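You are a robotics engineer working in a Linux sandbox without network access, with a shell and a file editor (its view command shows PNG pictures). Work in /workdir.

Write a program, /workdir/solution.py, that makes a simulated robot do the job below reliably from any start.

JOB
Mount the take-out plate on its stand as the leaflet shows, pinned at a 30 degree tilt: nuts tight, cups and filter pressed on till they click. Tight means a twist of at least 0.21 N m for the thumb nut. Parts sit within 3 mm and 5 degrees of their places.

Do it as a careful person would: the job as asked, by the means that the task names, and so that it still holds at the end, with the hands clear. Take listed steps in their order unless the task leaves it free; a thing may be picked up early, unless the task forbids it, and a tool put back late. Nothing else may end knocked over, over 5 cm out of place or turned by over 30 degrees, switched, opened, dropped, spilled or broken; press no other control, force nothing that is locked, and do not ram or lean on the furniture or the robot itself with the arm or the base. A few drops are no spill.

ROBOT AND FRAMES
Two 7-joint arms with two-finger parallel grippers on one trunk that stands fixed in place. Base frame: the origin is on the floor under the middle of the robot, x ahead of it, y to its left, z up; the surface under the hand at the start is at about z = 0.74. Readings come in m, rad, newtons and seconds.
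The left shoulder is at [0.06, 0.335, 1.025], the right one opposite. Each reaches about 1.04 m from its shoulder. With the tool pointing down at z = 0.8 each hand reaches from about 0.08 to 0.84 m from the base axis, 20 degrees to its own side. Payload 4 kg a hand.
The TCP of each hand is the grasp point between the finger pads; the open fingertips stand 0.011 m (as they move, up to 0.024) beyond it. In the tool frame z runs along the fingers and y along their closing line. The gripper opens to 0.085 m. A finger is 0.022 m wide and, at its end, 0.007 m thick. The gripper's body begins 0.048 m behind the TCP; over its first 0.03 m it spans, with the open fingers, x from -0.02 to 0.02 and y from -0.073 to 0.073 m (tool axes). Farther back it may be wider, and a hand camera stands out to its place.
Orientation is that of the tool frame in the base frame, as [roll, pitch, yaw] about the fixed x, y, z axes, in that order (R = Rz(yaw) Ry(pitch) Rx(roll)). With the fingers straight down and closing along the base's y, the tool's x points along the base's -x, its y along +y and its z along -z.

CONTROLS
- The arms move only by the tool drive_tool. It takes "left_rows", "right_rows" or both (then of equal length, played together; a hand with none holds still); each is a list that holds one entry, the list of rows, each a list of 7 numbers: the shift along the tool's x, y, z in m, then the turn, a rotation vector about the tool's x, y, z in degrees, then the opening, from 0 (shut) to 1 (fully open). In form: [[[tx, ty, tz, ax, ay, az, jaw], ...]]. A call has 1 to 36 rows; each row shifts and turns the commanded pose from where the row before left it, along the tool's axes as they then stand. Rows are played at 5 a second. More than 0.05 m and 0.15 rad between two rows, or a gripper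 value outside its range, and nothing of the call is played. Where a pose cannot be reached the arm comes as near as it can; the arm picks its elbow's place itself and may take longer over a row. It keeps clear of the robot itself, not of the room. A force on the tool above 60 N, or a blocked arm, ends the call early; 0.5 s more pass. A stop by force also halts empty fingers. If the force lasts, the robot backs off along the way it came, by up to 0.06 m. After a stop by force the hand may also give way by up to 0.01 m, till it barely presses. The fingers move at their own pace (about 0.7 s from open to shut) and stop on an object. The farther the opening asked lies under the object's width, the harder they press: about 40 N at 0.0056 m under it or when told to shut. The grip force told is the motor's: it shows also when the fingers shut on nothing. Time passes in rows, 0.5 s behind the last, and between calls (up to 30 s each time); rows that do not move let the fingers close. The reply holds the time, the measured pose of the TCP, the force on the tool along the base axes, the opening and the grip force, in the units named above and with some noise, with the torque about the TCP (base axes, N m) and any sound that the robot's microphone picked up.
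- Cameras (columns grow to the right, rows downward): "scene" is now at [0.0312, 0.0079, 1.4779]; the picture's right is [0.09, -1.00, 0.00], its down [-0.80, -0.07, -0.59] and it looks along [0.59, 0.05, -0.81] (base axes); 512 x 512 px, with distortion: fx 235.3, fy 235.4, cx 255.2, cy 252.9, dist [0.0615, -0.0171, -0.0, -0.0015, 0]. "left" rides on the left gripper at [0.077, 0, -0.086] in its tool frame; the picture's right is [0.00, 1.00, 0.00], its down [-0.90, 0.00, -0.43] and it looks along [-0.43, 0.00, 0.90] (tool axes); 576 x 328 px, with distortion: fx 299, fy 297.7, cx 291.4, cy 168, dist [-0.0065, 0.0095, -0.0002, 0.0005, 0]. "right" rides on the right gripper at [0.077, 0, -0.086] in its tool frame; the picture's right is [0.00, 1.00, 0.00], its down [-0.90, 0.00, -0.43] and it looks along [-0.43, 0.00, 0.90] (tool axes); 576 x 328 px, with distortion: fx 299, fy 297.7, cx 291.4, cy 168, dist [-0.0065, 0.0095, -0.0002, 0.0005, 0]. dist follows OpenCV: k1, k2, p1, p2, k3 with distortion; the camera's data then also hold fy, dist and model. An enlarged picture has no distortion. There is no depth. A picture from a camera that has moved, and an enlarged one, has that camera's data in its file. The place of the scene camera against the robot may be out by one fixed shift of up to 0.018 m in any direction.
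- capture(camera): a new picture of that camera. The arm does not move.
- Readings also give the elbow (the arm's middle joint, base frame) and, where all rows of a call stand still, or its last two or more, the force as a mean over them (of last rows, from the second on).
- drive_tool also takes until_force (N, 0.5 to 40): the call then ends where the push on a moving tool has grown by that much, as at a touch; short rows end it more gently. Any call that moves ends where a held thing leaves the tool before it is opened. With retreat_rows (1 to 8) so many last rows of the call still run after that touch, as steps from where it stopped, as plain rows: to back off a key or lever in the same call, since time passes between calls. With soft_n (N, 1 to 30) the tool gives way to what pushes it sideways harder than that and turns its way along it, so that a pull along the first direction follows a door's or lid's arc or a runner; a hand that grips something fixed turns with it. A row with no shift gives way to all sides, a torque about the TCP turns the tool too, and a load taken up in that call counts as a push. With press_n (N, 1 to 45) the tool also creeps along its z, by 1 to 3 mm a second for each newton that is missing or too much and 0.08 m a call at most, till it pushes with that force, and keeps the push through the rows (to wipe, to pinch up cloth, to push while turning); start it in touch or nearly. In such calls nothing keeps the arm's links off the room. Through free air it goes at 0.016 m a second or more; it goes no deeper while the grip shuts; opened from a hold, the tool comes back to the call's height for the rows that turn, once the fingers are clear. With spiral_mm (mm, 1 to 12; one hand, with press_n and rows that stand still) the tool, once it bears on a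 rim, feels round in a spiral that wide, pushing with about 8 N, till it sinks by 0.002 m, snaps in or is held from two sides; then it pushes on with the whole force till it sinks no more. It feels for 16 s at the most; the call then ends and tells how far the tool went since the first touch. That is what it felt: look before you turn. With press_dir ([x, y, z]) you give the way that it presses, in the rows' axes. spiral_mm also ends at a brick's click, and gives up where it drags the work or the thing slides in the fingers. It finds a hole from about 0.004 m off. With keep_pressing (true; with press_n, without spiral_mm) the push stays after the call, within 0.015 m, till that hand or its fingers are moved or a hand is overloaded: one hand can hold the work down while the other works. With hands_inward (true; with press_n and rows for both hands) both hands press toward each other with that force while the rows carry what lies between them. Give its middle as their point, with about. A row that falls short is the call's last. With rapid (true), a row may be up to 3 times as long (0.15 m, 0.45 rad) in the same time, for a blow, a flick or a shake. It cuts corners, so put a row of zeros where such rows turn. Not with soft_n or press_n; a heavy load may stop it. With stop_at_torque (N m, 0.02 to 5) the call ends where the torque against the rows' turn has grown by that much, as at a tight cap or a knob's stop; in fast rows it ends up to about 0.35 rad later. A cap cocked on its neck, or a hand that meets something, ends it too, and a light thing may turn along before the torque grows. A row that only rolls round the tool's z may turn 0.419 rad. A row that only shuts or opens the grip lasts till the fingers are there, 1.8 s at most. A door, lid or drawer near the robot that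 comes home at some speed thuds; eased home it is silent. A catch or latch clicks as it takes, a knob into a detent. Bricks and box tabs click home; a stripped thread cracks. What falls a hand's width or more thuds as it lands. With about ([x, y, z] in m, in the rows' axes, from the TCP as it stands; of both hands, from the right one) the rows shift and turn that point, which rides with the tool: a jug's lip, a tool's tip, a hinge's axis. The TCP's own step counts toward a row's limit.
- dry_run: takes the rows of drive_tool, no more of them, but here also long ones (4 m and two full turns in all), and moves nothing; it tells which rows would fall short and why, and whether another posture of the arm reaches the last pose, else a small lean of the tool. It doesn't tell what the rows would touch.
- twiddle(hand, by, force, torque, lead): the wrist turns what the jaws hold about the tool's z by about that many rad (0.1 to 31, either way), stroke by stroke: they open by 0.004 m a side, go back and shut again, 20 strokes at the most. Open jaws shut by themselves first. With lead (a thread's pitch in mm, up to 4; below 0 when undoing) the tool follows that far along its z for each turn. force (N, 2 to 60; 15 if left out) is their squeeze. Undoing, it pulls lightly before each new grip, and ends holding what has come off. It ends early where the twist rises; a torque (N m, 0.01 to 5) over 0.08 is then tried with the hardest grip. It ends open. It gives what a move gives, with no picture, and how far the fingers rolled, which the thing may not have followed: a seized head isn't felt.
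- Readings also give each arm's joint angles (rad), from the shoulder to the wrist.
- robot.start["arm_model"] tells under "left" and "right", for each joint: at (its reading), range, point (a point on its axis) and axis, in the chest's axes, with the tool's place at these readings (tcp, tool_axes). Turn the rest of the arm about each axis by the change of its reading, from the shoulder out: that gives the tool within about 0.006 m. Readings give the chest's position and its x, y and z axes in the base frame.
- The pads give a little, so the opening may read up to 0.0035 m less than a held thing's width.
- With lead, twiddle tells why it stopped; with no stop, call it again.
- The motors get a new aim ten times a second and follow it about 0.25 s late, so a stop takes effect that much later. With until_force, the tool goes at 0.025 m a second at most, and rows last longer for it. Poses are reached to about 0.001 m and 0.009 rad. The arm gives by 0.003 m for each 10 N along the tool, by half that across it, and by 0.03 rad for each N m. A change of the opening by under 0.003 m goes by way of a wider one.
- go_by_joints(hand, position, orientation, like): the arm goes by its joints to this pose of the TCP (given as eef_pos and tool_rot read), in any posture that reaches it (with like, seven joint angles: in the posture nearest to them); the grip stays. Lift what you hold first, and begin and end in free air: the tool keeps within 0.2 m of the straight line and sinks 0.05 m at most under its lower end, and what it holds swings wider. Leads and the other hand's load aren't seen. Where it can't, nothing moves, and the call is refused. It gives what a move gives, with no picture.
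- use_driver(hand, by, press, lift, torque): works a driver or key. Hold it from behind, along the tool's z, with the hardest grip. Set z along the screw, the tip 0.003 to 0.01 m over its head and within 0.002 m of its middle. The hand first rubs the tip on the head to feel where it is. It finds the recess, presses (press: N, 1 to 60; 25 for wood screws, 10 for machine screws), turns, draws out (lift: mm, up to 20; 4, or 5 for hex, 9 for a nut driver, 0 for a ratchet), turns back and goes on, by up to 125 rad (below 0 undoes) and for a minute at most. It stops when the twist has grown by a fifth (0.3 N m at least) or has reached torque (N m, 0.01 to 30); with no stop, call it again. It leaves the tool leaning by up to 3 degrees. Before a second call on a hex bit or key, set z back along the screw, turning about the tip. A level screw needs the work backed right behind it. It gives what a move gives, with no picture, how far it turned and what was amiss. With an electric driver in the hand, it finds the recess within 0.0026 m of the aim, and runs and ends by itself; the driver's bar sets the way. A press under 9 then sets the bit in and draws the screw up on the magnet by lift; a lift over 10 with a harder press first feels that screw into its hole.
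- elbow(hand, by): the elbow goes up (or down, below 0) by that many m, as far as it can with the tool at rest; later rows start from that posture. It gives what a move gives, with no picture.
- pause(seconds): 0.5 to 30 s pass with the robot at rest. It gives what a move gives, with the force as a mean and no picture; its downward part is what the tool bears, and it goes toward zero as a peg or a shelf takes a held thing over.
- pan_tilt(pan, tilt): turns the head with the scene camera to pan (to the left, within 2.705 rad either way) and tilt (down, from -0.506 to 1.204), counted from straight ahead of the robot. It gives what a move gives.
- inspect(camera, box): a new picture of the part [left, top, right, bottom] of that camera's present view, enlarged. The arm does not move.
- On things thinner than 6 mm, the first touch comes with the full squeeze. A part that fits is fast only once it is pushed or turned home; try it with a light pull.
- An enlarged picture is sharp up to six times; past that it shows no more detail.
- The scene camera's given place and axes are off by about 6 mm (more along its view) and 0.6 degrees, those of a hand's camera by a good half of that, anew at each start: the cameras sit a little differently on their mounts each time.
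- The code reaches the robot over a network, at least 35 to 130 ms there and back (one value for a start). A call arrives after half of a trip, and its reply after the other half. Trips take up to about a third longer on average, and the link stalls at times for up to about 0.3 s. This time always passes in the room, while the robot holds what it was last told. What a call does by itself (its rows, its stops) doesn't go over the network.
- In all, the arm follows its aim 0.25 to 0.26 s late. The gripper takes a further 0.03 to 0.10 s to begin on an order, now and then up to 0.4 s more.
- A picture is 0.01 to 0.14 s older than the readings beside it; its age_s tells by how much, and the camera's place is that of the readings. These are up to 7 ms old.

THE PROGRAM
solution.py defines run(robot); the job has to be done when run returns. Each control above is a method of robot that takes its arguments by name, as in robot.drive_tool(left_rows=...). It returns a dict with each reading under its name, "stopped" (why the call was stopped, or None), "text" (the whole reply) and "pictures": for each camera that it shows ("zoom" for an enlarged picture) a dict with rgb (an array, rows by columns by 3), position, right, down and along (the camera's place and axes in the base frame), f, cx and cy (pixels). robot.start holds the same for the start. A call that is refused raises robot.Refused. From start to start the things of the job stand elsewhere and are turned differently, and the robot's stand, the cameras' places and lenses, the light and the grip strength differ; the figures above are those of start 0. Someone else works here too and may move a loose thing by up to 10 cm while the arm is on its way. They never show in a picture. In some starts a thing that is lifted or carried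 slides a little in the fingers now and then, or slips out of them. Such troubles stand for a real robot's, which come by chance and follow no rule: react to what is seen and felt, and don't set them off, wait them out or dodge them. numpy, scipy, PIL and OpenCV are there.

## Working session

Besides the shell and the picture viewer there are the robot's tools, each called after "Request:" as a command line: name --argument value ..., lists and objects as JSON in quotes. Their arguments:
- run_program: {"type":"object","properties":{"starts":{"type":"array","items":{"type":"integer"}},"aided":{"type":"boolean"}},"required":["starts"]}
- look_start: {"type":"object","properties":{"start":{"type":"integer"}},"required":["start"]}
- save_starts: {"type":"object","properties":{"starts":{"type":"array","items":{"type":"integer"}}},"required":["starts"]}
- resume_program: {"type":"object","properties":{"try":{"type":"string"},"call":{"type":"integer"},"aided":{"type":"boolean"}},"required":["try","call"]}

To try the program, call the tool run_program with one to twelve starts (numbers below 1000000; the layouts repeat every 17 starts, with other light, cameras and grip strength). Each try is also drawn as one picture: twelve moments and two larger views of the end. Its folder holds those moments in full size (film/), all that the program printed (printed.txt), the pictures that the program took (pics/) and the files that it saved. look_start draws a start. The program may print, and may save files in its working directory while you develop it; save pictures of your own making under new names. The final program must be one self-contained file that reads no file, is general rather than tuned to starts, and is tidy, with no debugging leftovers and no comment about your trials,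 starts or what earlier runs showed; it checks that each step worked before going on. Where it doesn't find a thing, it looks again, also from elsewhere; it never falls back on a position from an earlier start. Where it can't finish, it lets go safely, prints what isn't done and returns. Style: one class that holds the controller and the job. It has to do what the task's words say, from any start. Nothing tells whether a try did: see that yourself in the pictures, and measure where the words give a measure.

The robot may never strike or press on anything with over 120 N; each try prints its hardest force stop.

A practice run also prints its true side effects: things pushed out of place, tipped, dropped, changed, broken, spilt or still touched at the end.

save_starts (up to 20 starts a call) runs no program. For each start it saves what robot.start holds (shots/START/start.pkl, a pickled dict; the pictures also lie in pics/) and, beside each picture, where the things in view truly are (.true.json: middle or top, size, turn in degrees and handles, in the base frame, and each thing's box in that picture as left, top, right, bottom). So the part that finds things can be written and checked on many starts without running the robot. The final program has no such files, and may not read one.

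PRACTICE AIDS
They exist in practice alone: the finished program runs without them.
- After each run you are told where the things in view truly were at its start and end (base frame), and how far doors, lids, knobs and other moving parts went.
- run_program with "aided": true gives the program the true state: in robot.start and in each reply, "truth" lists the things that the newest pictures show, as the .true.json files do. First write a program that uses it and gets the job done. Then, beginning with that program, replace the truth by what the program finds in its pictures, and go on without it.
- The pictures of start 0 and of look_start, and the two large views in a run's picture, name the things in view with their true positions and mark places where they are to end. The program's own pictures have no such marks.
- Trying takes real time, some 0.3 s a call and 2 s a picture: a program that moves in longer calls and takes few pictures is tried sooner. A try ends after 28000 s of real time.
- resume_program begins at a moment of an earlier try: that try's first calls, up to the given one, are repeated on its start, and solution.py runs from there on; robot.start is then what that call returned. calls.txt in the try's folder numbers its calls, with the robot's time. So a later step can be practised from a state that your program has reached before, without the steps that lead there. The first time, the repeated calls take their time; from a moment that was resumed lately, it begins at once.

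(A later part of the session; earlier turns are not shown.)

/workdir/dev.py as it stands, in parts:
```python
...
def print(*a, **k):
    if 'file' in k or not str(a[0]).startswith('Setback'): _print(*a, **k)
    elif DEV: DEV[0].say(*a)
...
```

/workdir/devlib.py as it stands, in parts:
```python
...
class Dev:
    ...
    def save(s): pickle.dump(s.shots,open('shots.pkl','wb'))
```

Request:
run_program --starts '[312,313,314,315,316,317,318,319,320,321,322,323]' --aided false

```text
start 312: the program ran to its end; ended at 1206 s after 421 calls; force stops 0; side effects: none; picture: runs/041_start312/film.png
truly, at the start (base frame, m): take-out plate middle [0.38, 0.34, 0.763], turned -87.0 degrees; locating dowel middle [0.388, -0.218, 0.757], turned 124.0 degrees; locating dowel middle [0.658, -0.24, 0.757], turned 23.0 degrees; index pin middle [0.512, -0.239, 0.75], turned 171.0 degrees; bellows cup middle [0.496, 0.373, 0.763], turned 29.0 degrees; bellows cup middle [0.536, 0.445, 0.753], turned 129.0 degrees; bellows cup middle [0.523, 0.308, 0.763], turned -89.0 degrees; bellows cup middle [0.676, 0.371, 0.753], turned -161.0 degrees; bellows cup middle [0.524, 0.248, 0.763], turned -89.0 degrees; bellows cup middle [0.648, 0.317, 0.753], turned 45.0 degrees; thumb nut middle [0.568, -0.204, 0.748], turned 21.0 degrees; thumb nut middle [0.49, -0.358, 0.748], turned -118.0 degrees; vacuum filter middle [0.352, -0.375, 0.754], turned 161.0 degrees; tilt cradle middle [0.5, 0.002, 0.833], turned to -0.0 degrees (shut 0.0, open 60.0); cup board middle [0.553, 0.309, 0.749], turned -89.0 degrees; plate rest middle [0.38, 0.34, 0.746], turned -87.0 degrees
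truly, at the end (base frame, m): take-out plate middle [0.496, 0.0, 0.841], turned -90.0 degrees; locating dowel middle [0.498, -0.073, 0.837], turned -154.0 degrees; index pin middle [0.452, -0.169, 0.807], turned 145.0 degrees; bellows cup middle [0.489, 0.103, 0.853], turned -64.0 degrees; bellows cup middle [0.519, -0.103, 0.871], turned 28.0 degrees; bellows cup middle [0.458, 0.103, 0.836], turned -179.0 degrees; bellows cup middle [0.489, -0.103, 0.853], turned 81.0 degrees; bellows cup middle [0.519, 0.103, 0.871], turned -116.0 degrees; bellows cup middle [0.458, -0.103, 0.836], turned 39.0 degrees; thumb nut middle [0.494, 0.042, 0.846], turned 80.0 degrees; thumb nut middle [0.494, -0.042, 0.846], turned -36.0 degrees; vacuum filter middle [0.488, 0.0, 0.854], turned -135.0 degrees
truly, parts that move: tilt cradle turns from 0 (shut) to 60 (open) degrees: -0 at the start, -0 to 30.2 on the way, 30 at the end
The plate is mounted.

start 313: the program ran to its end; ended at 1545 s after 568 calls; force stops 0; side effects: none; picture: runs/041_start313/film.png
truly, at the start (base frame, m): take-out plate middle [0.475, 0.448, 0.763], turned -98.0 degrees; locating dowel middle [0.618, -0.146, 0.757], turned 175.0 degrees; locating dowel middle [0.806, -0.238, 0.757], turned 119.0 degrees; index pin middle [0.464, -0.097, 0.75], turned -160.0 degrees; bellows cup middle [0.634, 0.565, 0.753], turned -130.0 degrees; bellows cup middle [0.839, 0.464, 0.753], turned -60.0 degrees; bellows cup middle [0.592, 0.402, 0.763], turned 152.0 degrees; bellows cup middle [0.758, 0.439, 0.75], turned 73.0 degrees; bellows cup middle [0.629, 0.364, 0.763], turned 43.0 degrees; bellows cup middle [0.744, 0.348, 0.753], turned -56.0 degrees; thumb nut middle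 [0.558, -0.097, 0.748], turned 144.0 degrees; thumb nut middle [0.574, -0.241, 0.748], turned -3.0 degrees; vacuum filter middle [0.573, -0.312, 0.754], turned 4.0 degrees; plate rest middle [0.475, 0.448, 0.746], turned -98.0 degrees; cup board middle [0.638, 0.393, 0.749], turned -83.0 degrees; tilt cradle middle [0.6, 0.102, 0.833], turned to -0.0 degrees (shut 0.0, open 60.0)
truly, at the end (base frame, m): take-out plate middle [0.596, 0.099, 0.841], turned 90.0 degrees; locating dowel middle [0.598, 0.173, 0.837], turned 141.0 degrees; locating dowel middle [0.598, 0.027, 0.837], turned 61.0 degrees; index pin middle [0.552, -0.069, 0.807], turned 8.0 degrees; bellows cup middle [0.558, -0.004, 0.836], turned 153.0 degrees; bellows cup middle [0.589, -0.003, 0.853], turned 168.0 degrees; bellows cup middle [0.558, 0.202, 0.836], turned 76.0 degrees; bellows cup middle [0.619, 0.202, 0.871], turned 26.0 degrees; bellows cup middle [0.588, 0.203, 0.854], turned -12.0 degrees; bellows cup middle [0.619, -0.004, 0.871], turned -110.0 degrees; thumb nut middle [0.594, 0.142, 0.846], turned 43.0 degrees; thumb nut middle [0.594, 0.058, 0.846], turned 35.0 degrees; vacuum filter middle [0.588, 0.099, 0.854], turned 66.0 degrees
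truly, parts that move: tilt cradle turns from 0 (shut) to 60 (open) degrees: -0 at the start, -0 to 30.3 on the way, 30 at the end
Setback: the thumb nut slipped out of the fingers.
Setback: the thumb nut slipped out of the fingers.
Setback: the cup slipped out of the fingers.
The plate is mounted.

start 314: the program ran to its end; ended at 1262 s after 440 calls; force stops 0; side effects: none; picture: runs/041_start314/film.png
truly, at the start (base frame, m): take-out plate middle [0.283, 0.351, 0.763], turned -86.0 degrees; locating dowel middle [0.238, -0.045, 0.757], turned -80.0 degrees; locating dowel middle [0.353, -0.423, 0.757], turned -130.0 degrees; index pin middle [0.261, -0.228, 0.75], turned 177.0 degrees; bellows cup middle [0.421, 0.452, 0.753], turned -180.0 degrees; bellows cup middle [0.558, 0.36, 0.753], turned -122.0 degrees; bellows cup middle [0.37, 0.284, 0.753], turned 74.0 degrees; bellows cup middle [0.5, 0.316, 0.763], turned 37.0 degrees; bellows cup middle [0.411, 0.273, 0.763], turned -172.0 degrees; bellows cup middle [0.571, 0.205, 0.753], turned 41.0 degrees; thumb nut middle [0.335, -0.231, 0.748], turned 9.0 degrees; thumb nut middle [0.393, -0.347, 0.748], turned -118.0 degrees; vacuum filter middle [0.383, -0.225, 0.754], turned 95.0 degrees; tilt cradle middle [0.4, 0.002, 0.833], turned to -0.0 degrees (shut 0.0, open 60.0); cup board middle [0.455, 0.32, 0.749], turned -90.0 degrees; leaflet middle [0.724, -0.072, 0.873], turned -101.0 degrees
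truly, at the end (base frame, m): take-out plate middle [0.396, 0.0, 0.841], turned -90.0 degrees; locating dowel middle [0.398, 0.073, 0.837], turned -6.0 degrees; locating dowel middle [0.398, -0.073, 0.837], turned -29.0 degrees; index pin middle [0.352, -0.169, 0.807], turned 7.0 degrees; bellows cup middle [0.358, -0.103, 0.836], turned -108.0 degrees; bellows cup middle [0.389, -0.103, 0.853], turned 142.0 degrees; bellows cup middle [0.389, 0.103, 0.853], turned 175.0 degrees; bellows cup middle [0.419, 0.103, 0.871], turned 124.0 degrees; bellows cup middle [0.358, 0.103, 0.836], turned -110.0 degrees; bellows cup middle [0.419, -0.103, 0.871], turned -2.0 degrees; thumb nut middle [0.394, 0.042, 0.846], turned -43.0 degrees; thumb nut middle [0.394, -0.042, 0.846], turned -68.0 degrees; vacuum filter middle [0.388, 0.0, 0.854], turned -140.0 degrees
truly, parts that move: tilt cradle turns from 0 (shut) to 60 (open) degrees: -0 at the start, -0 to 30.1 on the way, 30 at the end
Setback: the cup is no longer where it was.
The plate is mounted.

start 315: the program ran to its end; ended at 1332 s after 483 calls; force stops 0; side effects: none; picture: runs/041_start315/film.png
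truly, at the start (base frame, m): take-out plate middle [0.461, 0.351, 0.761], turned -112.0 degrees; locating dowel middle [0.647, -0.126, 0.757], turned 68.0 degrees; locating dowel middle [0.492, -0.007, 0.757], turned 116.0 degrees; index pin middle [0.482, -0.152, 0.75], turned -160.0 degrees; bellows cup middle [0.624, 0.5, 0.763], turned 120.0 degrees; bellows cup middle [0.845, 0.444, 0.753], turned 42.0 degrees; bellows cup middle [0.585, 0.426, 0.763], turned 144.0 degrees; bellows cup middle [0.817, 0.367, 0.753], turned -90.0 degrees; bellows cup middle [0.778, 0.222, 0.753], turned -22.0 degrees; bellows cup middle [0.703, 0.235, 0.753], turned -125.0 degrees; thumb nut middle [0.463, -0.223, 0.748], turned -51.0 degrees; thumb nut middle [0.554, -0.238, 0.748], turned 52.0 degrees; vacuum filter middle [0.558, -0.373, 0.754], turned 168.0 degrees; tilt cradle middle [0.6, 0.102, 0.833], turned to -0.0 degrees (shut 0.0, open 60.0); plate rest middle [0.474, 0.393, 0.746], turned -103.0 degrees; dowel holder middle [0.66, -0.25, 0.752], turned -90.0 degrees
truly, at the end (base frame, m): take-out plate middle [0.596, 0.101, 0.841], turned 90.0 degrees; locating dowel middle [0.598, 0.027, 0.837], turned 100.0 degrees; index pin middle [0.552, -0.069, 0.807], turned 147.0 degrees; bellows cup middle [0.589, -0.002, 0.853], turned 94.0 degrees; bellows cup middle [0.619, -0.002, 0.871], turned 25.0 degrees; bellows cup middle [0.619, 0.204, 0.871], turned -82.0 degrees; bellows cup middle [0.558, -0.002, 0.836], turned 131.0 degrees; bellows cup middle [0.558, 0.204, 0.836], turned -154.0 degrees; bellows cup middle [0.589, 0.204, 0.853], turned 112.0 degrees; thumb nut middle [0.594, 0.142, 0.846], turned -10.0 degrees; thumb nut middle [0.594, 0.058,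 0.846], turned 92.0 degrees; vacuum filter middle [0.588, 0.101, 0.854], turned 1.0 degrees
truly, parts that move: tilt cradle turns from 0 (shut) to 60 (open) degrees: -0 at the start, -0 to 30.2 on the way, 29.9 at the end
Setback: the filter slipped out of the fingers.
Setback: the cup is no longer where it was.
Setback: the rear right cup does not sit true.
The plate is mounted.

start 316: the program ran to its end; ended at 1271 s after 430 calls; force stops 0; side effects: none; picture: runs/041_start316/film.png
truly, at the start (base frame, m): take-out plate middle [0.502, 0.367, 0.763], turned -83.0 degrees; locating dowel middle [0.601, -0.417, 0.757], turned -148.0 degrees; locating dowel middle [0.712, -0.174, 0.757], turned -123.0 degrees; index pin middle [0.598, -0.237, 0.75], turned -141.0 degrees; bellows cup middle [0.623, 0.409, 0.763], turned -72.0 degrees; bellows cup middle [0.691, 0.482, 0.75], turned -146.0 degrees; bellows cup middle [0.635, 0.365, 0.763], turned 42.0 degrees; bellows cup middle [0.802, 0.276, 0.753], turned -58.0 degrees; bellows cup middle [0.718, 0.128, 0.753], turned -129.0 degrees; bellows cup middle [0.709, 0.045, 0.753], turned 131.0 degrees; thumb nut middle [0.535, -0.219, 0.748], turned 11.0 degrees; thumb nut middle [0.667, -0.215, 0.748], turned -151.0 degrees; vacuum filter middle [0.518, -0.345, 0.754], turned -1.0 degrees; tilt cradle middle [0.6, 0.002, 0.833], turned to -0.0 degrees (shut 0.0, open 60.0); plate rest middle [0.475, 0.343, 0.746], turned -81.0 degrees
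truly, at the end (base frame, m): take-out plate middle [0.596, 0.0, 0.841], turned -90.0 degrees; locating dowel middle [0.598, -0.073, 0.837], turned 64.0 degrees; index pin middle [0.552, -0.169, 0.807], turned 146.0 degrees; bellows cup middle [0.558, 0.103, 0.836], turned -161.0 degrees; bellows cup middle [0.619, -0.103, 0.871], turned -26.0 degrees; bellows cup middle [0.619, 0.103, 0.871], turned 102.0 degrees; bellows cup middle [0.588, -0.103, 0.853], turned -132.0 degrees; bellows cup middle [0.558, -0.103, 0.836], turned -139.0 degrees; bellows cup middle [0.589, 0.103, 0.853], turned 158.0 degrees; thumb nut middle [0.594, -0.042, 0.846], turned 70.0 degrees; thumb nut middle [0.594, 0.042, 0.846], turned -105.0 degrees; vacuum filter middle [0.588, 0.0, 0.854], turned 56.0 degrees
truly, parts that move: tilt cradle turns from 0 (shut) to 60 (open) degrees: -0 at the start, -0 to 30.1 on the way, 30 at the end
The plate is mounted.

start 317: the program ran to its end; ended at 1595 s after 570 calls; force stops 0; side effects: none; picture: runs/041_start317/film.png
truly, at the start (base frame, m): take-out plate middle [0.495, 0.302, 0.763], turned -83.0 degrees; locating dowel middle [0.458, -0.087, 0.757], turned 164.0 degrees; locating dowel middle [0.583, -0.413, 0.757], turned 42.0 degrees; index pin middle [0.457, -0.185, 0.75], turned 148.0 degrees; bellows cup middle [0.577, 0.491, 0.753], turned -74.0 degrees; bellows cup middle [0.639, 0.466, 0.753], turned -41.0 degrees; bellows cup middle [0.555, 0.329, 0.753], turned 19.0 degrees; bellows cup middle [0.78, 0.326, 0.75], turned 59.0 degrees; bellows cup middle [0.633, 0.27, 0.763], turned -139.0 degrees; bellows cup middle [0.727, 0.159, 0.753], turned -4.0 degrees; thumb nut middle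 [0.535, -0.284, 0.748], turned -52.0 degrees; thumb nut middle [0.756, -0.41, 0.748], turned 40.0 degrees; vacuum filter middle [0.438, -0.313, 0.754], turned 79.0 degrees; tilt cradle middle [0.6, 0.002, 0.833], turned to -0.0 degrees (shut 0.0, open 60.0); plate rest middle [0.484, 0.325, 0.746], turned -72.0 degrees
truly, at the end (base frame, m): take-out plate middle [0.596, -0.001, 0.841], turned -90.0 degrees; locating dowel middle [0.598, -0.073, 0.837], turned 75.0 degrees; index pin middle [0.552, -0.169, 0.807], turned 3.0 degrees; bellows cup middle [0.558, 0.102, 0.836], turned -157.0 degrees; bellows cup middle [0.558, -0.104, 0.836], turned -126.0 degrees; bellows cup middle [0.619, -0.104, 0.871], turned 71.0 degrees; bellows cup middle [0.619, 0.102, 0.871], turned -153.0 degrees; bellows cup middle [0.589, 0.102, 0.853], turned 105.0 degrees; bellows cup middle [0.589, -0.104, 0.853], turned -75.0 degrees; thumb nut middle [0.594, 0.042, 0.846], turned -79.0 degrees; thumb nut middle [0.594, -0.042, 0.846], turned 108.0 degrees; vacuum filter middle [0.588, -0.001, 0.854], turned 106.0 degrees
truly, parts that move: tilt cradle turns from 0 (shut) to 60 (open) degrees: -0 at the start, -0 to 30.1 on the way, 30 at the end
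Setback: the thumb nut slipped out of the fingers.
Setback: the thumb nut slipped out of the fingers.
Setback: the cup slipped out of the fingers.
Setback: the cup is no longer where it was.
Setback: the cup sits askew in the fingers.
The plate is mounted.

start 318: the program ran to its end; ended at 1515 s after 430 calls; force stops 0; side effects: none; picture: runs/041_start318/film.png
truly, at the start (base frame, m): take-out plate middle [0.39, 0.317, 0.763], turned -101.0 degrees; locating dowel middle [0.7, -0.331, 0.757], turned 3.0 degrees; locating dowel middle [0.648, -0.019, 0.757], turned 23.0 degrees; index pin middle [0.427, -0.184, 0.75], turned -146.0 degrees; bellows cup middle [0.489, 0.374, 0.75], turned -83.0 degrees; bellows cup middle [0.573, 0.509, 0.75], turned 167.0 degrees; bellows cup middle [0.564, 0.355, 0.763], turned 159.0 degrees; bellows cup middle [0.705, 0.321, 0.753], turned -117.0 degrees; bellows cup middle [0.576, 0.287, 0.763], turned 13.0 degrees; bellows cup middle [0.709, 0.25, 0.753], turned -46.0 degrees; thumb nut middle [0.6, -0.151, 0.748], turned -108.0 degrees; thumb nut middle [0.499, -0.443, 0.748], turned 178.0 degrees; vacuum filter middle [0.465, -0.349, 0.754], turned -55.0 degrees; plate rest middle [0.405, 0.296, 0.746], turned -91.0 degrees; tilt cradle middle [0.55, 0.052, 0.833], turned to -0.0 degrees (shut 0.0, open 60.0); cup board middle [0.573, 0.364, 0.749], turned -79.0 degrees
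truly, at the end (base frame, m): take-out plate middle [0.546, 0.051, 0.841], turned 90.0 degrees; locating dowel middle [0.548, -0.023, 0.837], turned 38.0 degrees; locating dowel middle [0.548, 0.123, 0.837], turned 84.0 degrees; index pin middle [0.502, -0.119, 0.807], turned 146.0 degrees; bellows cup middle [0.539, 0.153, 0.853], turned 139.0 degrees; bellows cup middle [0.569, -0.052, 0.871], turned 154.0 degrees; bellows cup middle [0.569, 0.154, 0.871], turned -170.0 degrees; bellows cup middle [0.508, -0.052, 0.836], turned -129.0 degrees; bellows cup middle [0.508, 0.154, 0.836], turned -2.0 degrees; bellows cup middle [0.539, -0.053, 0.853], turned -124.0 degrees; thumb nut middle [0.544, 0.092, 0.846], turned -67.0 degrees; thumb nut middle [0.544, 0.008, 0.846], turned -85.0 degrees; vacuum filter middle [0.538, 0.051, 0.854], turned 6.0 degrees
truly, parts that move: tilt cradle turns from 0 (shut) to 60 (open) degrees: -0 at the start, -0 to 30.2 on the way, 30 at the end
The plate is mounted.

start 319: the program ran to its end; ended at 1402 s after 497 calls; force stops 0; side effects: none; picture: runs/041_start319/film.png
truly, at the start (base frame, m): take-out plate middle [0.666, -0.113, 0.763], turned -136.0 degrees; locating dowel middle [0.536, -0.602, 0.757], turned 120.0 degrees; locating dowel middle [0.49, -0.661, 0.757], turned -50.0 degrees; index pin middle [0.31, -0.596, 0.75], turned 125.0 degrees; bellows cup middle [0.791, -0.103, 0.753], turned 42.0 degrees; bellows cup middle [0.893, -0.403, 0.753], turned 56.0 degrees; bellows cup middle [0.773, -0.178, 0.753], turned -60.0 degrees; bellows cup middle [0.865, -0.382, 0.75], turned 40.0 degrees; bellows cup middle [0.672, -0.27, 0.753], turned -43.0 degrees; bellows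 cup middle [0.775, -0.358, 0.763], turned 38.0 degrees; thumb nut middle [0.204, -0.551, 0.748], turned -70.0 degrees; vacuum filter middle [0.213, -0.639, 0.754], turned 73.0 degrees; tilt cradle middle [0.532, -0.459, 0.833], turned to -0.0 degrees (shut 0.0, open 60.0); plate rest middle [0.666, -0.113, 0.746], turned -136.0 degrees
truly, at the end (base frame, m): take-out plate middle [0.528, -0.456, 0.841], turned -135.0 degrees; locating dowel middle [0.581, -0.407, 0.837], turned -162.0 degrees; locating dowel middle [0.478, -0.51, 0.837], turned 179.0 degrees; index pin middle [0.377, -0.545, 0.807], turned 100.0 degrees; bellows cup middle [0.428, -0.502, 0.836], turned 149.0 degrees; bellows cup middle [0.471, -0.545, 0.871], turned -126.0 degrees; bellows cup middle [0.595, -0.378, 0.853], turned 14.0 degrees; bellows cup middle [0.45, -0.524, 0.853], turned 125.0 degrees; bellows cup middle [0.574, -0.357, 0.836], turned -154.0 degrees; bellows cup middle [0.617, -0.4, 0.871], turned 177.0 degrees; thumb nut middle [0.556, -0.426, 0.846], turned 59.0 degrees; thumb nut middle [0.496, -0.485, 0.846], turned -111.0 degrees; vacuum filter middle [0.523, -0.451, 0.854], turned -80.0 degrees; dowel holder middle [0.325, -0.75, 0.752], turned -135.0 degrees
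truly, parts that move: tilt cradle turns from 0 (shut) to 60 (open) degrees: -0 at the start, -0 to 30.3 on the way, 30 at the end
Setback: the cradle stands at 34 degrees.
The plate is mounted.

start 320: the program ran to its end; ended at 1807 s after 531 calls; force stops 0; side effects: none; picture: runs/041_start320/film.png
truly, at the start (base frame, m): take-out plate middle [0.231, 0.601, 0.763], turned -39.0 degrees; locating dowel middle [0.455, 0.363, 0.757], turned -155.0 degrees; locating dowel middle [0.781, 0.275, 0.757], turned 59.0 degrees; bellows cup middle [0.249, 0.747, 0.753], turned 56.0 degrees; bellows cup middle [0.319, 0.831, 0.753], turned 124.0 degrees; bellows cup middle [0.339, 0.621, 0.753], turned 140.0 degrees; bellows cup middle [0.436, 0.828, 0.753], turned -27.0 degrees; bellows cup middle [0.572, 0.576, 0.753], turned -145.0 degrees; bellows cup middle [0.506, 0.653, 0.753], turned 51.0 degrees; thumb nut middle [0.798, 0.102, 0.748], turned 163.0 degrees; thumb nut middle [1.003, 0.203, 0.748], turned 21.0 degrees; vacuum filter middle [0.905, 0.093, 0.754], turned -69.0 degrees; tilt cradle middle [0.565, 0.426, 0.833], turned to -0.0 degrees (shut 0.0, open 60.0); plate rest middle [0.231, 0.601, 0.746], turned -39.0 degrees
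truly, at the end (base frame, m): take-out plate middle [0.563, 0.421, 0.841], turned 135.0 degrees; locating dowel middle [0.616, 0.372, 0.837], turned -173.0 degrees; index pin middle [0.651, 0.271, 0.807], turned 52.0 degrees; bellows cup middle [0.485, 0.489, 0.853], turned -62.0 degrees; bellows cup middle [0.609, 0.322, 0.836], turned 67.0 degrees; bellows cup middle [0.463, 0.468, 0.836], turned 153.0 degrees; bellows cup middle [0.652, 0.365, 0.871], turned -125.0 degrees; bellows cup middle [0.506, 0.51, 0.871], turned -112.0 degrees; bellows cup middle [0.63, 0.343, 0.853], turned 86.0 degrees; thumb nut middle [0.532, 0.45, 0.846], turned 82.0 degrees; thumb nut middle [0.591, 0.39, 0.846], turned -104.0 degrees; vacuum filter middle [0.557, 0.416, 0.854], turned 127.0 degrees; plate rest middle [0.231, 0.601, 0.746], turned -39.0 degrees; cup board middle [0.378, 0.689, 0.749], turned -45.0 degrees
truly, parts that move: tilt cradle turns from 0 (shut) to 60 (open) degrees: -0 at the start, -0 to 30.1 on the way, 30 at the end
Setback: the thumb nut slipped out of the fingers.
Setback: the cup slipped out of the fingers.
The plate is mounted.

start 321: the program ran to its end; ended at 1177 s after 420 calls; force stops 0; side effects: none; picture: runs/041_start321/film.png
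truly, at the start (base frame, m): take-out plate middle [0.47, 0.32, 0.763], turned -83.0 degrees; locating dowel middle [0.656, -0.228, 0.757], turned 36.0 degrees; locating dowel middle [0.581, -0.331, 0.757], turned 11.0 degrees; index pin middle [0.497, -0.254, 0.75], turned -166.0 degrees; bellows cup middle [0.721, 0.465, 0.753], turned 35.0 degrees; bellows cup middle [0.646, 0.444, 0.753], turned 151.0 degrees; bellows cup middle [0.568, 0.36, 0.753], turned -166.0 degrees; bellows cup middle [0.664, 0.372, 0.763], turned 91.0 degrees; bellows cup middle [0.596, 0.302, 0.763], turned -6.0 degrees; bellows cup middle [0.727, 0.192, 0.753], turned -46.0 degrees; thumb nut middle [0.485, -0.194, 0.748], turned -96.0 degrees; thumb nut middle [0.59, -0.396, 0.748], turned -130.0 degrees; vacuum filter middle [0.471, -0.374, 0.754], turned -176.0 degrees; tilt cradle middle [0.6, 0.002, 0.833], turned to -0.0 degrees (shut 0.0, open 60.0); plate rest middle [0.47, 0.32, 0.746], turned -83.0 degrees; leaflet middle [0.816, -0.101, 0.873], turned -88.0 degrees
truly, at the end (base frame, m): take-out plate middle [0.596, 0.0, 0.841], turned -90.0 degrees; locating dowel middle [0.598, -0.073, 0.837], turned -140.0 degrees; index pin middle [0.552, -0.169, 0.807], turned 146.0 degrees; bellows cup middle [0.558, -0.103, 0.836], turned -126.0 degrees; bellows cup middle [0.619, 0.103, 0.871], turned -161.0 degrees; bellows cup middle [0.589, 0.103, 0.853], turned 72.0 degrees; bellows cup middle [0.589, -0.103, 0.853], turned 19.0 degrees; bellows cup middle [0.558, 0.103, 0.836], turned -24.0 degrees; bellows cup middle [0.619, -0.103, 0.871], turned -88.0 degrees; thumb nut middle [0.594, 0.042, 0.846], turned -141.0 degrees; thumb nut middle [0.594, -0.042, 0.846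], turned -64.0 degrees; vacuum filter middle [0.588, 0.0, 0.854], turned -86.0 degrees
truly, parts that move: tilt cradle turns from 0 (shut) to 60 (open) degrees: -0 at the start, -0 to 30.1 on the way, 30 at the end
The plate is mounted.

start 322: the program ran to its end; ended at 1279 s after 444 calls; force stops 0; side effects: none; picture: runs/041_start322/film.png
truly, at the start (base frame, m): take-out plate middle [0.457, 0.283, 0.763], turned -92.0 degrees; locating dowel middle [0.576, -0.3, 0.757], turned -2.0 degrees; locating dowel middle [0.646, -0.255, 0.757], turned -153.0 degrees; index pin middle [0.53, -0.211, 0.75], turned 151.0 degrees; bellows cup middle [0.694, 0.445, 0.753], turned -61.0 degrees; bellows cup middle [0.881, 0.382, 0.753], turned -119.0 degrees; bellows cup middle [0.586, 0.269, 0.763], turned -77.0 degrees; bellows cup middle [0.588, 0.342, 0.763], turned 18.0 degrees; bellows cup middle [0.599, 0.21, 0.763], turned -77.0 degrees; bellows cup middle [0.707, 0.223, 0.75], turned 111.0 degrees; thumb nut middle [0.568, -0.373, 0.748], turned -180.0 degrees; thumb nut middle [0.6, -0.424, 0.748], turned -117.0 degrees; vacuum filter middle [0.487, -0.417, 0.754], turned 49.0 degrees; plate rest middle [0.457, 0.283, 0.746], turned -92.0 degrees; tilt cradle middle [0.6, 0.002, 0.833], turned to -0.0 degrees (shut 0.0, open 60.0); cup board middle [0.615, 0.275, 0.749], turned -77.0 degrees
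truly, at the end (base frame, m): take-out plate middle [0.596, -0.001, 0.841], turned -90.0 degrees; locating dowel middle [0.598, -0.073, 0.837], turned 177.0 degrees; index pin middle [0.552, -0.169, 0.807], turned 8.0 degrees; bellows cup middle [0.558, -0.104, 0.836], turned -135.0 degrees; bellows cup middle [0.619, -0.104, 0.871], turned 118.0 degrees; bellows cup middle [0.619, 0.102, 0.871], turned 144.0 degrees; bellows cup middle [0.589, 0.102, 0.853], turned -113.0 degrees; bellows cup middle [0.558, 0.102, 0.836], turned -133.0 degrees; bellows cup middle [0.589, -0.104, 0.853], turned -9.0 degrees; thumb nut middle [0.594, 0.042, 0.846], turned -120.0 degrees; thumb nut middle [0.594, -0.042, 0.846], turned -80.0 degrees; vacuum filter middle [0.588, -0.001, 0.854], turned 134.0 degrees
truly, parts that move: tilt cradle turns from 0 (shut) to 60 (open) degrees: -0 at the start, -0 to 30.1 on the way, 30 at the end
The plate is mounted.

start 323: the program ran to its end; ended at 1336 s after 460 calls; force stops 0; side effects: none; picture: runs/041_start323/film.png
truly, at the start (base frame, m): take-out plate middle [0.491, 0.375, 0.763], turned 102.0 degrees; locating dowel middle [0.438, -0.393, 0.757], turned 22.0 degrees; locating dowel middle [0.72, -0.21, 0.757], turned -126.0 degrees; index pin middle [0.507, -0.297, 0.75], turned 154.0 degrees; bellows cup middle [0.623, 0.387, 0.763], turned -90.0 degrees; bellows cup middle [0.734, 0.405, 0.75], turned 96.0 degrees; bellows cup middle [0.656, 0.307, 0.763], turned 101.0 degrees; bellows cup middle [0.808, 0.242, 0.753], turned 85.0 degrees; bellows cup middle [0.602, 0.225, 0.75], turned 9.0 degrees; bellows cup middle [0.693, 0.19, 0.753], turned 159.0 degrees; thumb nut middle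 [0.614, -0.265, 0.748], turned 172.0 degrees; thumb nut middle [0.726, -0.449, 0.748], turned -11.0 degrees; vacuum filter middle [0.541, -0.427, 0.754], turned -139.0 degrees; tilt cradle middle [0.6, 0.002, 0.833], turned to -0.0 degrees (shut 0.0, open 60.0); plate rest middle [0.504, 0.343, 0.746], turned -90.0 degrees; cup board middle [0.653, 0.327, 0.749], turned -90.0 degrees
truly, at the end (base frame, m): take-out plate middle [0.596, 0.0, 0.841], turned 90.0 degrees; locating dowel middle [0.598, -0.073, 0.837], turned 56.0 degrees; index pin middle [0.552, -0.169, 0.807], turned 8.0 degrees; bellows cup middle [0.589, 0.103, 0.853], turned -180.0 degrees; bellows cup middle [0.619, 0.103, 0.871], turned -59.0 degrees; bellows cup middle [0.558, 0.103, 0.836], turned -9.0 degrees; bellows cup middle [0.619, -0.103, 0.871], turned -39.0 degrees; bellows cup middle [0.558, -0.103, 0.836], turned -70.0 degrees; bellows cup middle [0.589, -0.103, 0.853], turned 110.0 degrees; thumb nut middle [0.594, 0.042, 0.846], turned -126.0 degrees; thumb nut middle [0.594, -0.042, 0.846], turned 63.0 degrees; vacuum filter middle [0.588, 0.0, 0.854], turned -80.0 degrees
truly, parts that move: tilt cradle turns from 0 (shut) to 60 (open) degrees: -0 at the start, -0 to 30.2 on the way, 30 at the end
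The plate is mounted.
```

View /workdir/runs/041_start315/film.png

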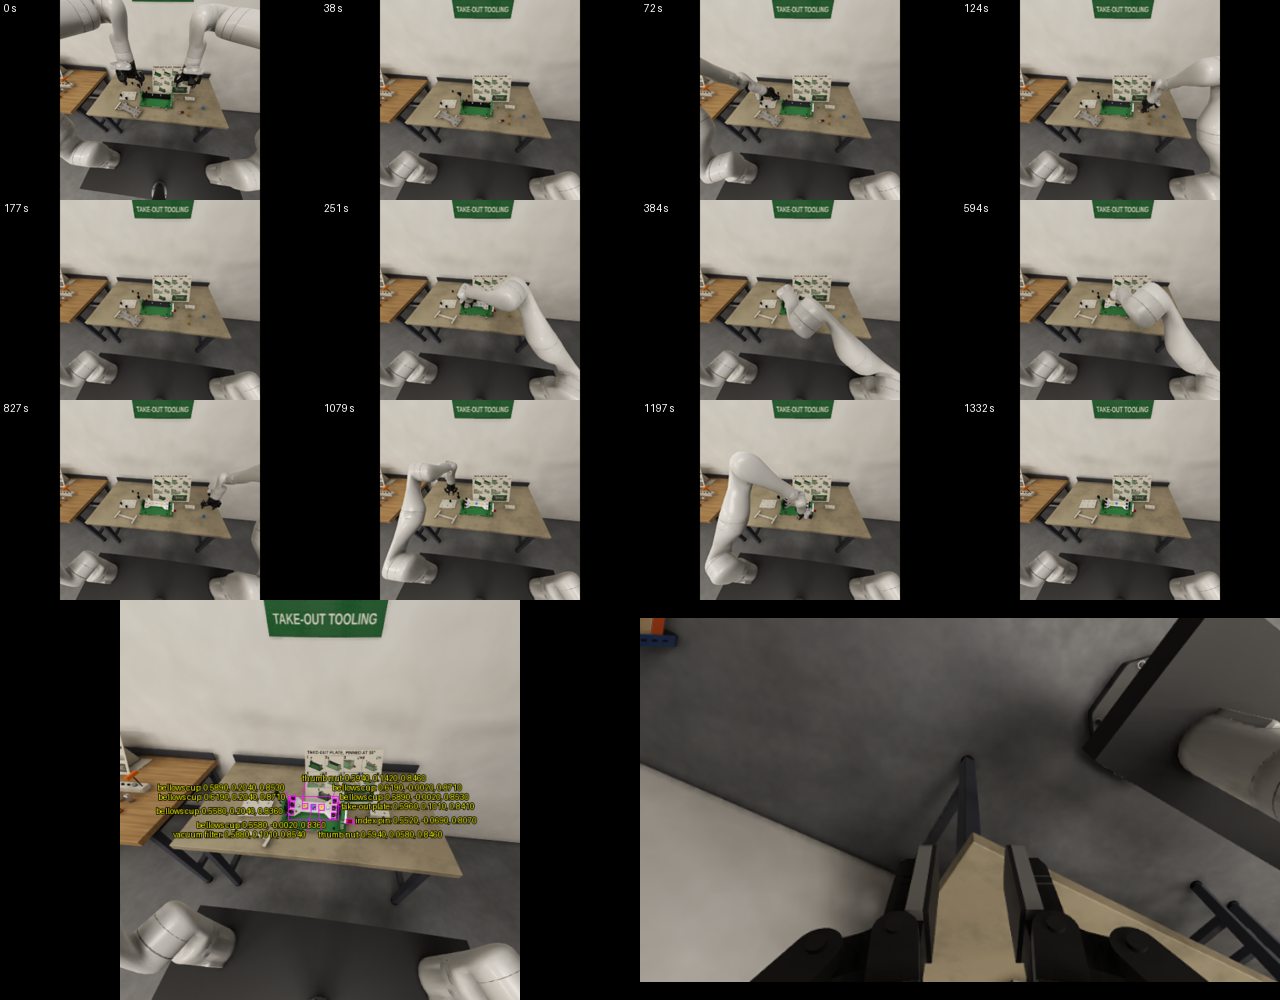

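```bash
cd /workdir && sed -n 1,140p solution.py && ls runs/041_start315 runs/041_start315/film && ls runs/041_start315/pics | tail -12
```

```text
"""Mounts the take-out plate on its stand, pinned at 30 degrees, in the leaflet's order.

Lengths are in mm, angles in degrees (joint angles in rad), poses are 4 x 4 matrices.
The stand's frame lies on the table under the pivot: x away from the robot, y to its left.
A part's frame lies at the end that goes in first, with z along the part.
"""
import contextlib
import heapq
import itertools
import re
from functools import partial
from types import SimpleNamespace

import cv2
import numpy as np
from numpy.linalg import inv, norm
from scipy.spatial.transform import Rotation

X, Y, Z = 0, 1, 2
HANDS = ("left", "right")
UP = np.array([0.0, 0.0, 1.0])


# ---------------------------------------------------------------- poses and solids

def unit(v):
    return v / np.maximum(norm(v, axis=-1, keepdims=True), 1e-9)


def shift(x=0.0, y=0.0, z=0.0):
    offset = np.stack(np.broadcast_arrays(x, y, z), -1)
    pose = np.tile(np.eye(4), offset.shape[:-1] + (1, 1))
    pose[..., :3, 3] = offset
    return pose


def turn(axis, degrees):
    angle = np.radians(degrees)
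    pose = np.tile(np.eye(4), np.shape(angle) + (1, 1))
    i, j = (axis + 1) % 3, (axis + 2) % 3
    pose[..., i, i] = pose[..., j, j] = np.cos(angle)
    pose[..., j, i], pose[..., i, j] = np.sin(angle), -np.sin(angle)
    return pose


def placed(position, rotation):
    pose = shift(*position)
    pose[:3, :3] = rotation.as_matrix()
    return pose


def pointing(position, axis):
    """A pose with its z along the axis and its y level."""
    axis = unit(np.asarray(axis, float))
    azimuth, slope = np.degrees([np.arctan2(axis[Y], axis[X]), np.arccos(np.clip(axis[Z], -1, 1))])
    return shift(*position) @ turn(Z, azimuth) @ turn(Y, slope)


def from_step(step):
    """The pose for a shift and a rotation vector in rad."""
    return placed(step[:3], Rotation.from_rotvec(step[3:]))


def to_step(pose):
    return np.r_[pose[:3, 3], Rotation.from_matrix(pose[:3, :3]).as_rotvec()]


def apart(a, b):
    """How far two poses differ, with a degree counted as half a mm."""
    return norm(to_step(inv(a) @ b) * (1, 1, 1, 29, 29, 29))


def spaced(poses, stride, angle):
    """Poses along a path, at most a stride and an angle in rad apart, without its first one."""
    steps = np.array([to_step(inv(a) @ b) for a, b in zip(poses, poses[1:])])
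    ends = np.cumsum(np.r_[0, np.maximum(norm(steps[:, :3], axis=1) / stride, norm(steps[:, 3:], axis=1) / angle)])
    stops = np.interp(np.linspace(0, ends[-1], int(ends[-1]) + 2)[1:-1], ends, range(len(poses)))
    return [poses[int(k)] @ from_step(steps[int(k)] * (k % 1)) for k in stops] + [poses[-1]]


def carry(pose, points):
    """Points (n x 3, or one) of a pose's frame, in the frame that the pose is given in."""
    points = np.asarray(points, float)
    moved = np.atleast_2d(points) @ np.swapaxes(pose[..., :3, :3], -1, -2) + pose[..., None, :3, 3]
    return moved[..., 0, :] if points.ndim == 1 else moved


def angle_between(a, b):
    return np.degrees(np.arccos(np.clip((unit(a) * unit(b)).sum(-1), -1, 1)))


def grid(*values):
    """All combinations of the values, one column for each."""
    return np.array(list(itertools.product(*values)), float)


def block(pose, low, high, rounding=0.0):
    """A box whose upright edges are rounded."""
    low, high = np.array(low, float), np.array(high, float)
    return SimpleNamespace(pose=pose @ shift(*(low + high) / 2), half=abs(high - low) / 2, rounding=rounding)


def drum(pose, radius, bottom, top):
    return block(pose, (-radius, -radius, bottom), (radius, radius, top), radius)


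def distance(points, solids):
    """How far each point is from the nearest solid; below zero inside."""
    flat = points.reshape(-1, 3).astype(np.float32)
    least = np.full(len(flat), 1e4, np.float32)
    for solid in solids:
        pose, (a, b, c) = solid.pose.astype(np.float32), solid.half.astype(np.float32)
        x, y, z = abs(pose[:3, :3].T @ (flat - pose[:3, 3]).T)
        side = outside(x - a + solid.rounding, y - b + solid.rounding) - solid.rounding
        least = np.minimum(least, outside(side, z - c))
    return least.reshape(points.shape[:-1])


def outside(a, b):
    return np.sqrt(np.maximum(a, 0) ** 2 + np.maximum(b, 0) ** 2) + np.minimum(np.maximum(a, b), 0)


def hidden(points, eyes, solids):
    """Whether a solid, taken as a box, lies between each point and its eye."""
    covered = np.zeros(np.broadcast_shapes(np.shape(points), np.shape(eyes))[:-1], bool)
    for solid in solids:
        start = carry(inv(solid.pose), points)
        ray = carry(inv(solid.pose), eyes) - start + 1e-9
        half = solid.half - 1
        first, second = (-half - start) / ray, (half - start) / ray
        enters, leaves = np.minimum(first, second).max(-1), np.maximum(first, second).min(-1)
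        covered |= (enters < leaves) & (leaves > 0) & (enters < 1)
    return covered


# ---------------------------------------------------------------- the robot's body

FULL_GAP = 85.0
CAMERA_MOUNT = shift(77, 0, -86) @ turn(Z, 90) @ turn(X, -25.5)
HEAD_POLE = drum(np.eye(4), 70, 0, 1600)
runs/041_start315:
calls.txt
film
film.png
pics
printed.txt
solution.py

runs/041_start315/film:
00_0s.png
01_38s.png
02_72s.png
03_124s.png
04_177s.png
05_251s.png
06_384s.png
07_594s.png
08_827s.png
09_1079s.png
10_1197s.png
11_1332s.png
512_zoom.json
512_zoom.png
514_left.json
514_left.png
515_zoom.json
515_zoom.png
520_zoom.json
520_zoom.png
526_zoom.json
526_zoom.png
532_zoom.json
532_zoom.png
```

```bash
cd /workdir && python - <<'E'
import glob
from PIL import Image, ImageDraw
ims=[]
for d in sorted(glob.glob('runs/041_*')):
    f=sorted(glob.glob(d+'/pics/*_zoom.png'))[-1]
    im=Image.open(f).convert('RGB'); print(f,im.size)
    im=im.resize((400,int(400*im.size[1]/im.size[0])))
    ImageDraw.Draw(im).text((4,4),d[-3:],fill='yellow')
    ims.append(im)
h=max(i.size[1] for i in ims)
M=Image.new('RGB',(1600,3*h))
for k,i in enumerate(ims): M.paste(i,(k%4*400,k//4*h))
M.save('end041.png')
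E
head -20 runs/041_start312/calls.txt | cut -c1-200; grep -n "twiddle" runs/041_start312/calls.txt | cut -c1-400; grep -n "def \|^class " solution.py | sed -n '60,200p' | cut -c1-140
```

```text
runs/041_start312/pics/471_zoom.png (576, 326)
runs/041_start313/pics/624_zoom.png (576, 326)
runs/041_start314/pics/491_zoom.png (576, 326)
runs/041_start315/pics/532_zoom.png (576, 326)
runs/041_start316/pics/481_zoom.png (576, 326)
runs/041_start317/pics/628_zoom.png (576, 326)
runs/041_start318/pics/479_zoom.png (576, 326)
runs/041_start319/pics/549_zoom.png (576, 326)
runs/041_start320/pics/582_zoom.png (576, 326)
runs/041_start321/pics/469_zoom.png (576, 326)
runs/041_start322/pics/497_zoom.png (576, 326)
runs/041_start323/pics/511_zoom.png (576, 326)
1 4.0 s go_by_joints
2 8.4 s go_by_joints
3 9.6 s pan_tilt
4 9.7 s capture
5 13.8 s go_by_joints
6 17.3 s go_by_joints
7 17.4 s capture
8 22.6 s go_by_joints
9 22.7 s capture
10 28.3 s go_by_joints
11 28.4 s capture
12 32.1 s go_by_joints
13 32.2 s capture
14 37.4 s go_by_joints
15 42.6 s go_by_joints
16 42.7 s capture
17 49.2 s go_by_joints
18 49.3 s capture
19 54.8 s go_by_joints
20 54.9 s capture
115:115 279.2 s twiddle
117:117 315.2 s twiddle
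119:119 351.1 s twiddle
121:121 388.6 s twiddle
123:123 421.7 s twiddle
125:125 448.5 s twiddle
127:127 460.5 s twiddle
150:150 522.0 s twiddle
154:154 560.2 s twiddle
156:156 603.4 s twiddle
160:160 643.1 s twiddle
164:164 682.2 s twiddle
168:168 714.5 s twiddle
172:172 731.8 s twiddle
566:def in_sight(view, edges, solids):
571:def find_edges(view, edges, reach):
594:def edge_equations(view, edges, reach):
601:def leverage(pose, points, normals):
607:def fit(views, outline, pose, spread, reaches, solids=()):
626:def fit_mount(views, tools, stand, tilt, spread):
649:def match_stand(views, stand, reach, swing):
662:def spot_stand(view):
672:def spot_leaflet(view, stand):
685:def table_tone(views, stand):
696:def sort_colours(view, tone, fixtures):
711:def spots(view, colour, least, most):
732:def patch_length(view, colour, pixel):
739:def spot_plate(view):
751:def part_spots(view, kind):
759:def spot_tilt(views, stand):
769:def crossing(views, pixels):
776:def crowding(views, points):
787:def beyond_outline(view, kind, pose, least=0.0):
800:def colour_share(view, colour, zone):
804:def colour_fit(view, kind, pose):
810:def credit(views, kind, pose, solids):
820:def fit_part(views, kind, pose, spread, reaches, solids=()):
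827:def fit_held(view, kind, pose, pads):
837:def settle(views, kind, pose, solids, rise=4.0, rock=0.3):
849:def underside(kind, pose):
854:def guess_part(views, kind, points, solids):
879:class Job:
882:    def __init__(self, robot):
896:    def tool(self, hand=None):
901:    def angles(self, hand=None):
904:    def gap(self):
907:    def command(self, control, **arguments):
919:    def drive(self, steps, **options):
924:    def open_to(self, gap):
929:    def follow(self, poses, **options):
939:    def slide(self, pose, stride, **options):
943:    def go(self, pose, angles):
956:    def place_of(self, seat):
959:    def fixtures(self, without=None):
968:    def room(self, floor=0.0):
977:    def solids(self, floor=0.0):
980:    def litter(self, but):
985:    def other_arm(self, hand):
990:    def balls(self):
995:    def room_along(self, first, last, solids):
1000:    def route(self, goal):
1030:    def travel(self, pose, angles):
1042:    def raised(self, path):
1057:    def convey(self, pose, angles):
1077:    def hover(self, tool, way):
1086:    def bend_wrist(self):
1094:    def back_off(self):
1101:    def park(self):
1109:    def use(self, hand):
1115:    def effort(self, hand, tools, loaded=None):
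1127:    def camera(self):
1130:    def develop(self, picture):
1136:    def frame(self):
1143:    def zoom(self, kind, point):
1154:    def viewpoint(self, hand, target, reach, slope, unlike):
1169:    def look(self, target, reach, slope, unlike=(), hands=None):
1179:    def find_stand(self):
1195:    def calibrate(self, hand):
1214:    def take_stock(self, view):
1229:    def sighting(self, kind, point):
1237:    def examine(self, kind, point):
1262:    def find(self, kind):
1280:    def check_hold(self):
1291:    def in_place(self, seat):
1307:    def rate(self, hand, tools, ways, gap, solids, part=None, loaded=None):
1330:    def choose(self, costs):
1338:    def best_carry(self, hand, part, grips, goal):
1360:    def seating(self, seat):
1365:    def resting(self, seat, near):
1369:        def rates(tools):
1389:    def plan(self, part, seat):
1410:    def grip(self, tool, way, width):
1420:    def pick(self, part, plan):
1437:    def let_go(self):
1443:    def put_down(self, target):
1453:    def lower(self):
1458:    def set_aside(self):
1468:    def rake(self, part):
1488:    def push(self, axis, force, **options):
1492:    def insert(self, seat, target, way):
1501:        def proud():
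1504:        def seated(slack=7.5):
1527:    def tighten(self, place):
1534:        def resists(twist):
1547:    def centre_on(self, nut):
1561:    def measure_tilt(self):
1571:    def tilt_cradle(self):
1592:    def mount(self, seat):
1618:    def take_again(self, seat):
1630:    def press_home(self, seat, force):
1648:    def step_back(self):
1651:    def recover(self):
1660:    def persist(self, step, *arguments):
1672:    def work(self):
1687:    def run(self):
1703:def run(robot):
```

View /workdir/end041.png

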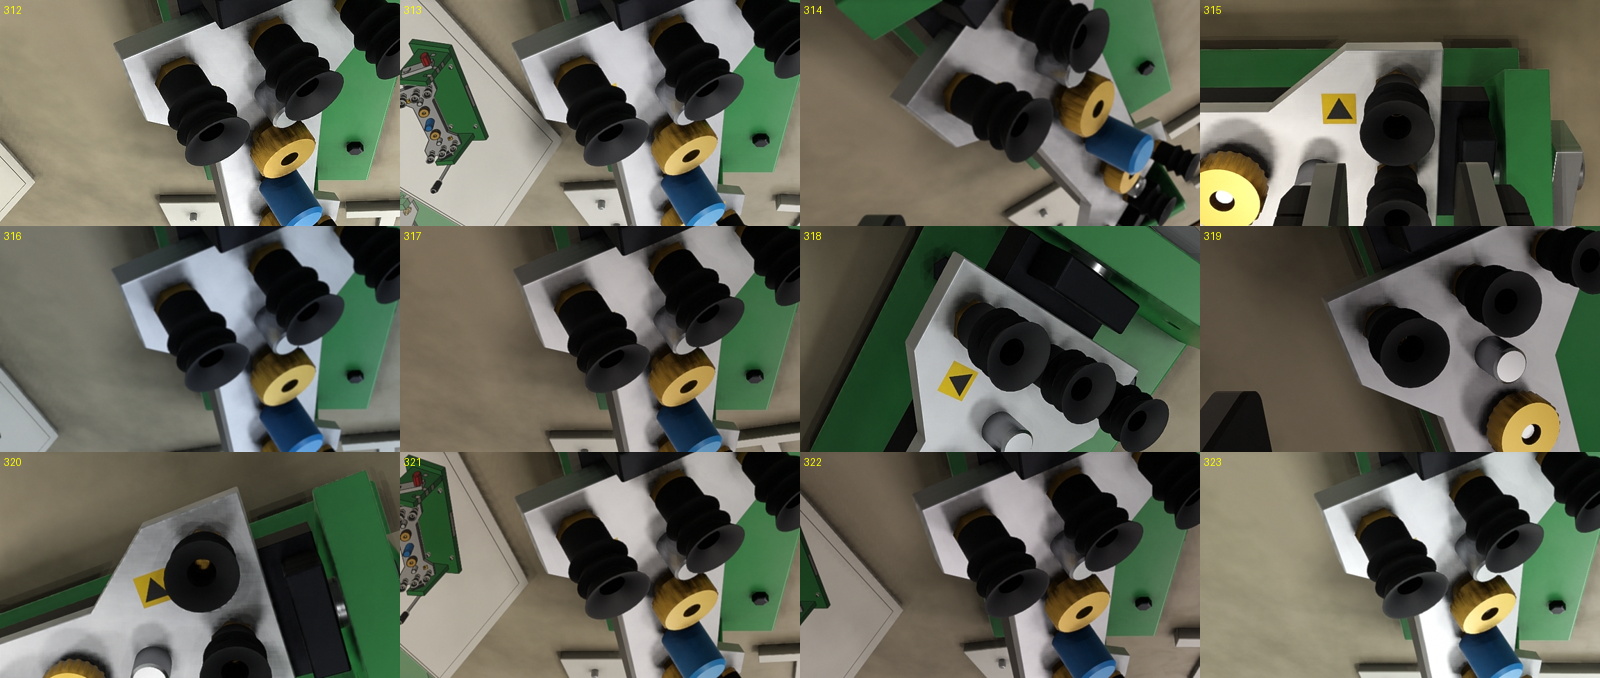

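```bash
cd /workdir && ls | head -150 | tr '\n' ' '; echo; ls | grep -i leaf; grep -n -i "either way\|symmetr\|label\|180" solution.py | cut -c1-200
```

```text
NOTES.md an.sh ba.py cups.py cups2.py dev.py devlib.py e1.py e2.py e3.py e4.py e5.py e6.py e7.py ed.py end041.png ex.pkl f1.txt f2.txt fake.py final_v1.py fit_parts.py fit_stand.py fit_stand2.py fk.sh gather.py gv.py ho.pkl ho2.pkl lab.py leaflets.pkl lg.sh mk.sh mont.py mounts.pkl mounts_ref.pkl nuts.pkl p1.py p10.py p11.py p12.py p13.py p2.py p3.py p4.py p5.py p6.py p7.py p8.py p9.py parts_look.pkl parts_zoom.pkl pics r305.sh rec.py runs sh.py shots slips.py solution.py src src_v1 src_v2 src_v3 src_v4 src_v5 src_v6 standpar.pkl start0 t_cal.py t_cal2.py t_chain.py t_chain2.py t_col.py t_gather.py t_gather2.py t_guess.py t_hold.py t_hold2.py t_hold3.py t_kin.py t_leaf.py t_leaf2.py t_mod.py t_nut.py t_ov.py t_part.py t_part2.py t_pic.py t_pin.py t_plan.py t_prof.py t_q6.py t_r4.py t_reach.py t_reach2.py t_reach3.py t_seat.py t_show.py t_tilt.py t_tilt2.py t_tone.py t_under.py t_under2.py t_under3.py t_x.py tri.py truths.py tw.sh v x1.py x2.py x3.py 
leaflets.pkl
t_leaf.py
t_leaf2.py
170:    return [block(tool @ turn(Z, side), *box) for side in (0, 180) for box in boxes]
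332:                for end in (0, 180) for half, start in ((27, 0), (39, 64), (50, 78))]
346:        poses = shift(0, aside, fingertip(kind.width) + rise) @ turn(Z, 90) @ turn(Y, 180)
350:    poses = shift(z=np.mean(span)) @ turn(Y, 180 - lean) @ shift(aside, 0, bite - fingertip(width))
366:    lying = shift(z=kind.width / 2) @ turn(Y, 90) @ turn(Z, [0, 180]) @ shift(z=-kind.mark)
367:    return np.array([np.eye(4), *lying, *shift(z=8) @ lying, shift(z=kind.length) @ turn(Y, 180)])
674:    drawings = [(150, 215), (48, 215), (-18, 220), (-150, 207), (180, 112), (52, 120), (-18, 112), (-150, 120),
676:    blanks = [(y, z) for y in range(-200, 201, 100) for z in (170, 280)] + [(180, 50), (25, 50), (100, 245), (-90, 220)]
687:    points = carry(stand, grid(range(-180, 121, 15), range(-400, 401, 15), (0,)))
1104:        poses = shift(*arm.shoulder + (130, 340 * side, 115)) @ turn(Z, np.arange(0, 360, 30)) @ turn(Y, 180)
1157:        cameras = shift(*target) @ turn(Z, azimuth) @ turn(Y, 180 - slopes) @ turn(Z, roll) @ shift(z=-reach)
1341:        spins = turn(Z, np.arange(0, 360, 15 if upright and kind is not PLATE else 180))
1362:        poses = self.place_of(seat) @ turn(Z, np.arange(0, 360, 180 if seat.kind is PLATE else 15))
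1376:        tools = spots[:, ::2, None] @ shift(z=10) @ turn(Y, [180, 225]) @ shift(z=-25)
1474:        strokes = tracks @ tips @ turn(Z, azimuth) @ turn(Y, 180 - slope) @ turn(Z, spin) @ shift(z=-fingertip(0))
1552:        tool = nut @ shift(z=fingertip(NUT.width) + 6) @ turn(Z, spin) @ turn(X, 180)
1576:        grips = LEVER @ shift(z=92) @ turn(Z, spin) @ turn(Y, 180 - lean) @ shift(z=-fingertip(KNOB_WIDTH))
1634:        tools = place @ shift(z=seat.kind.length) @ turn(Z, spin) @ turn(Y, 180 - lean)
```

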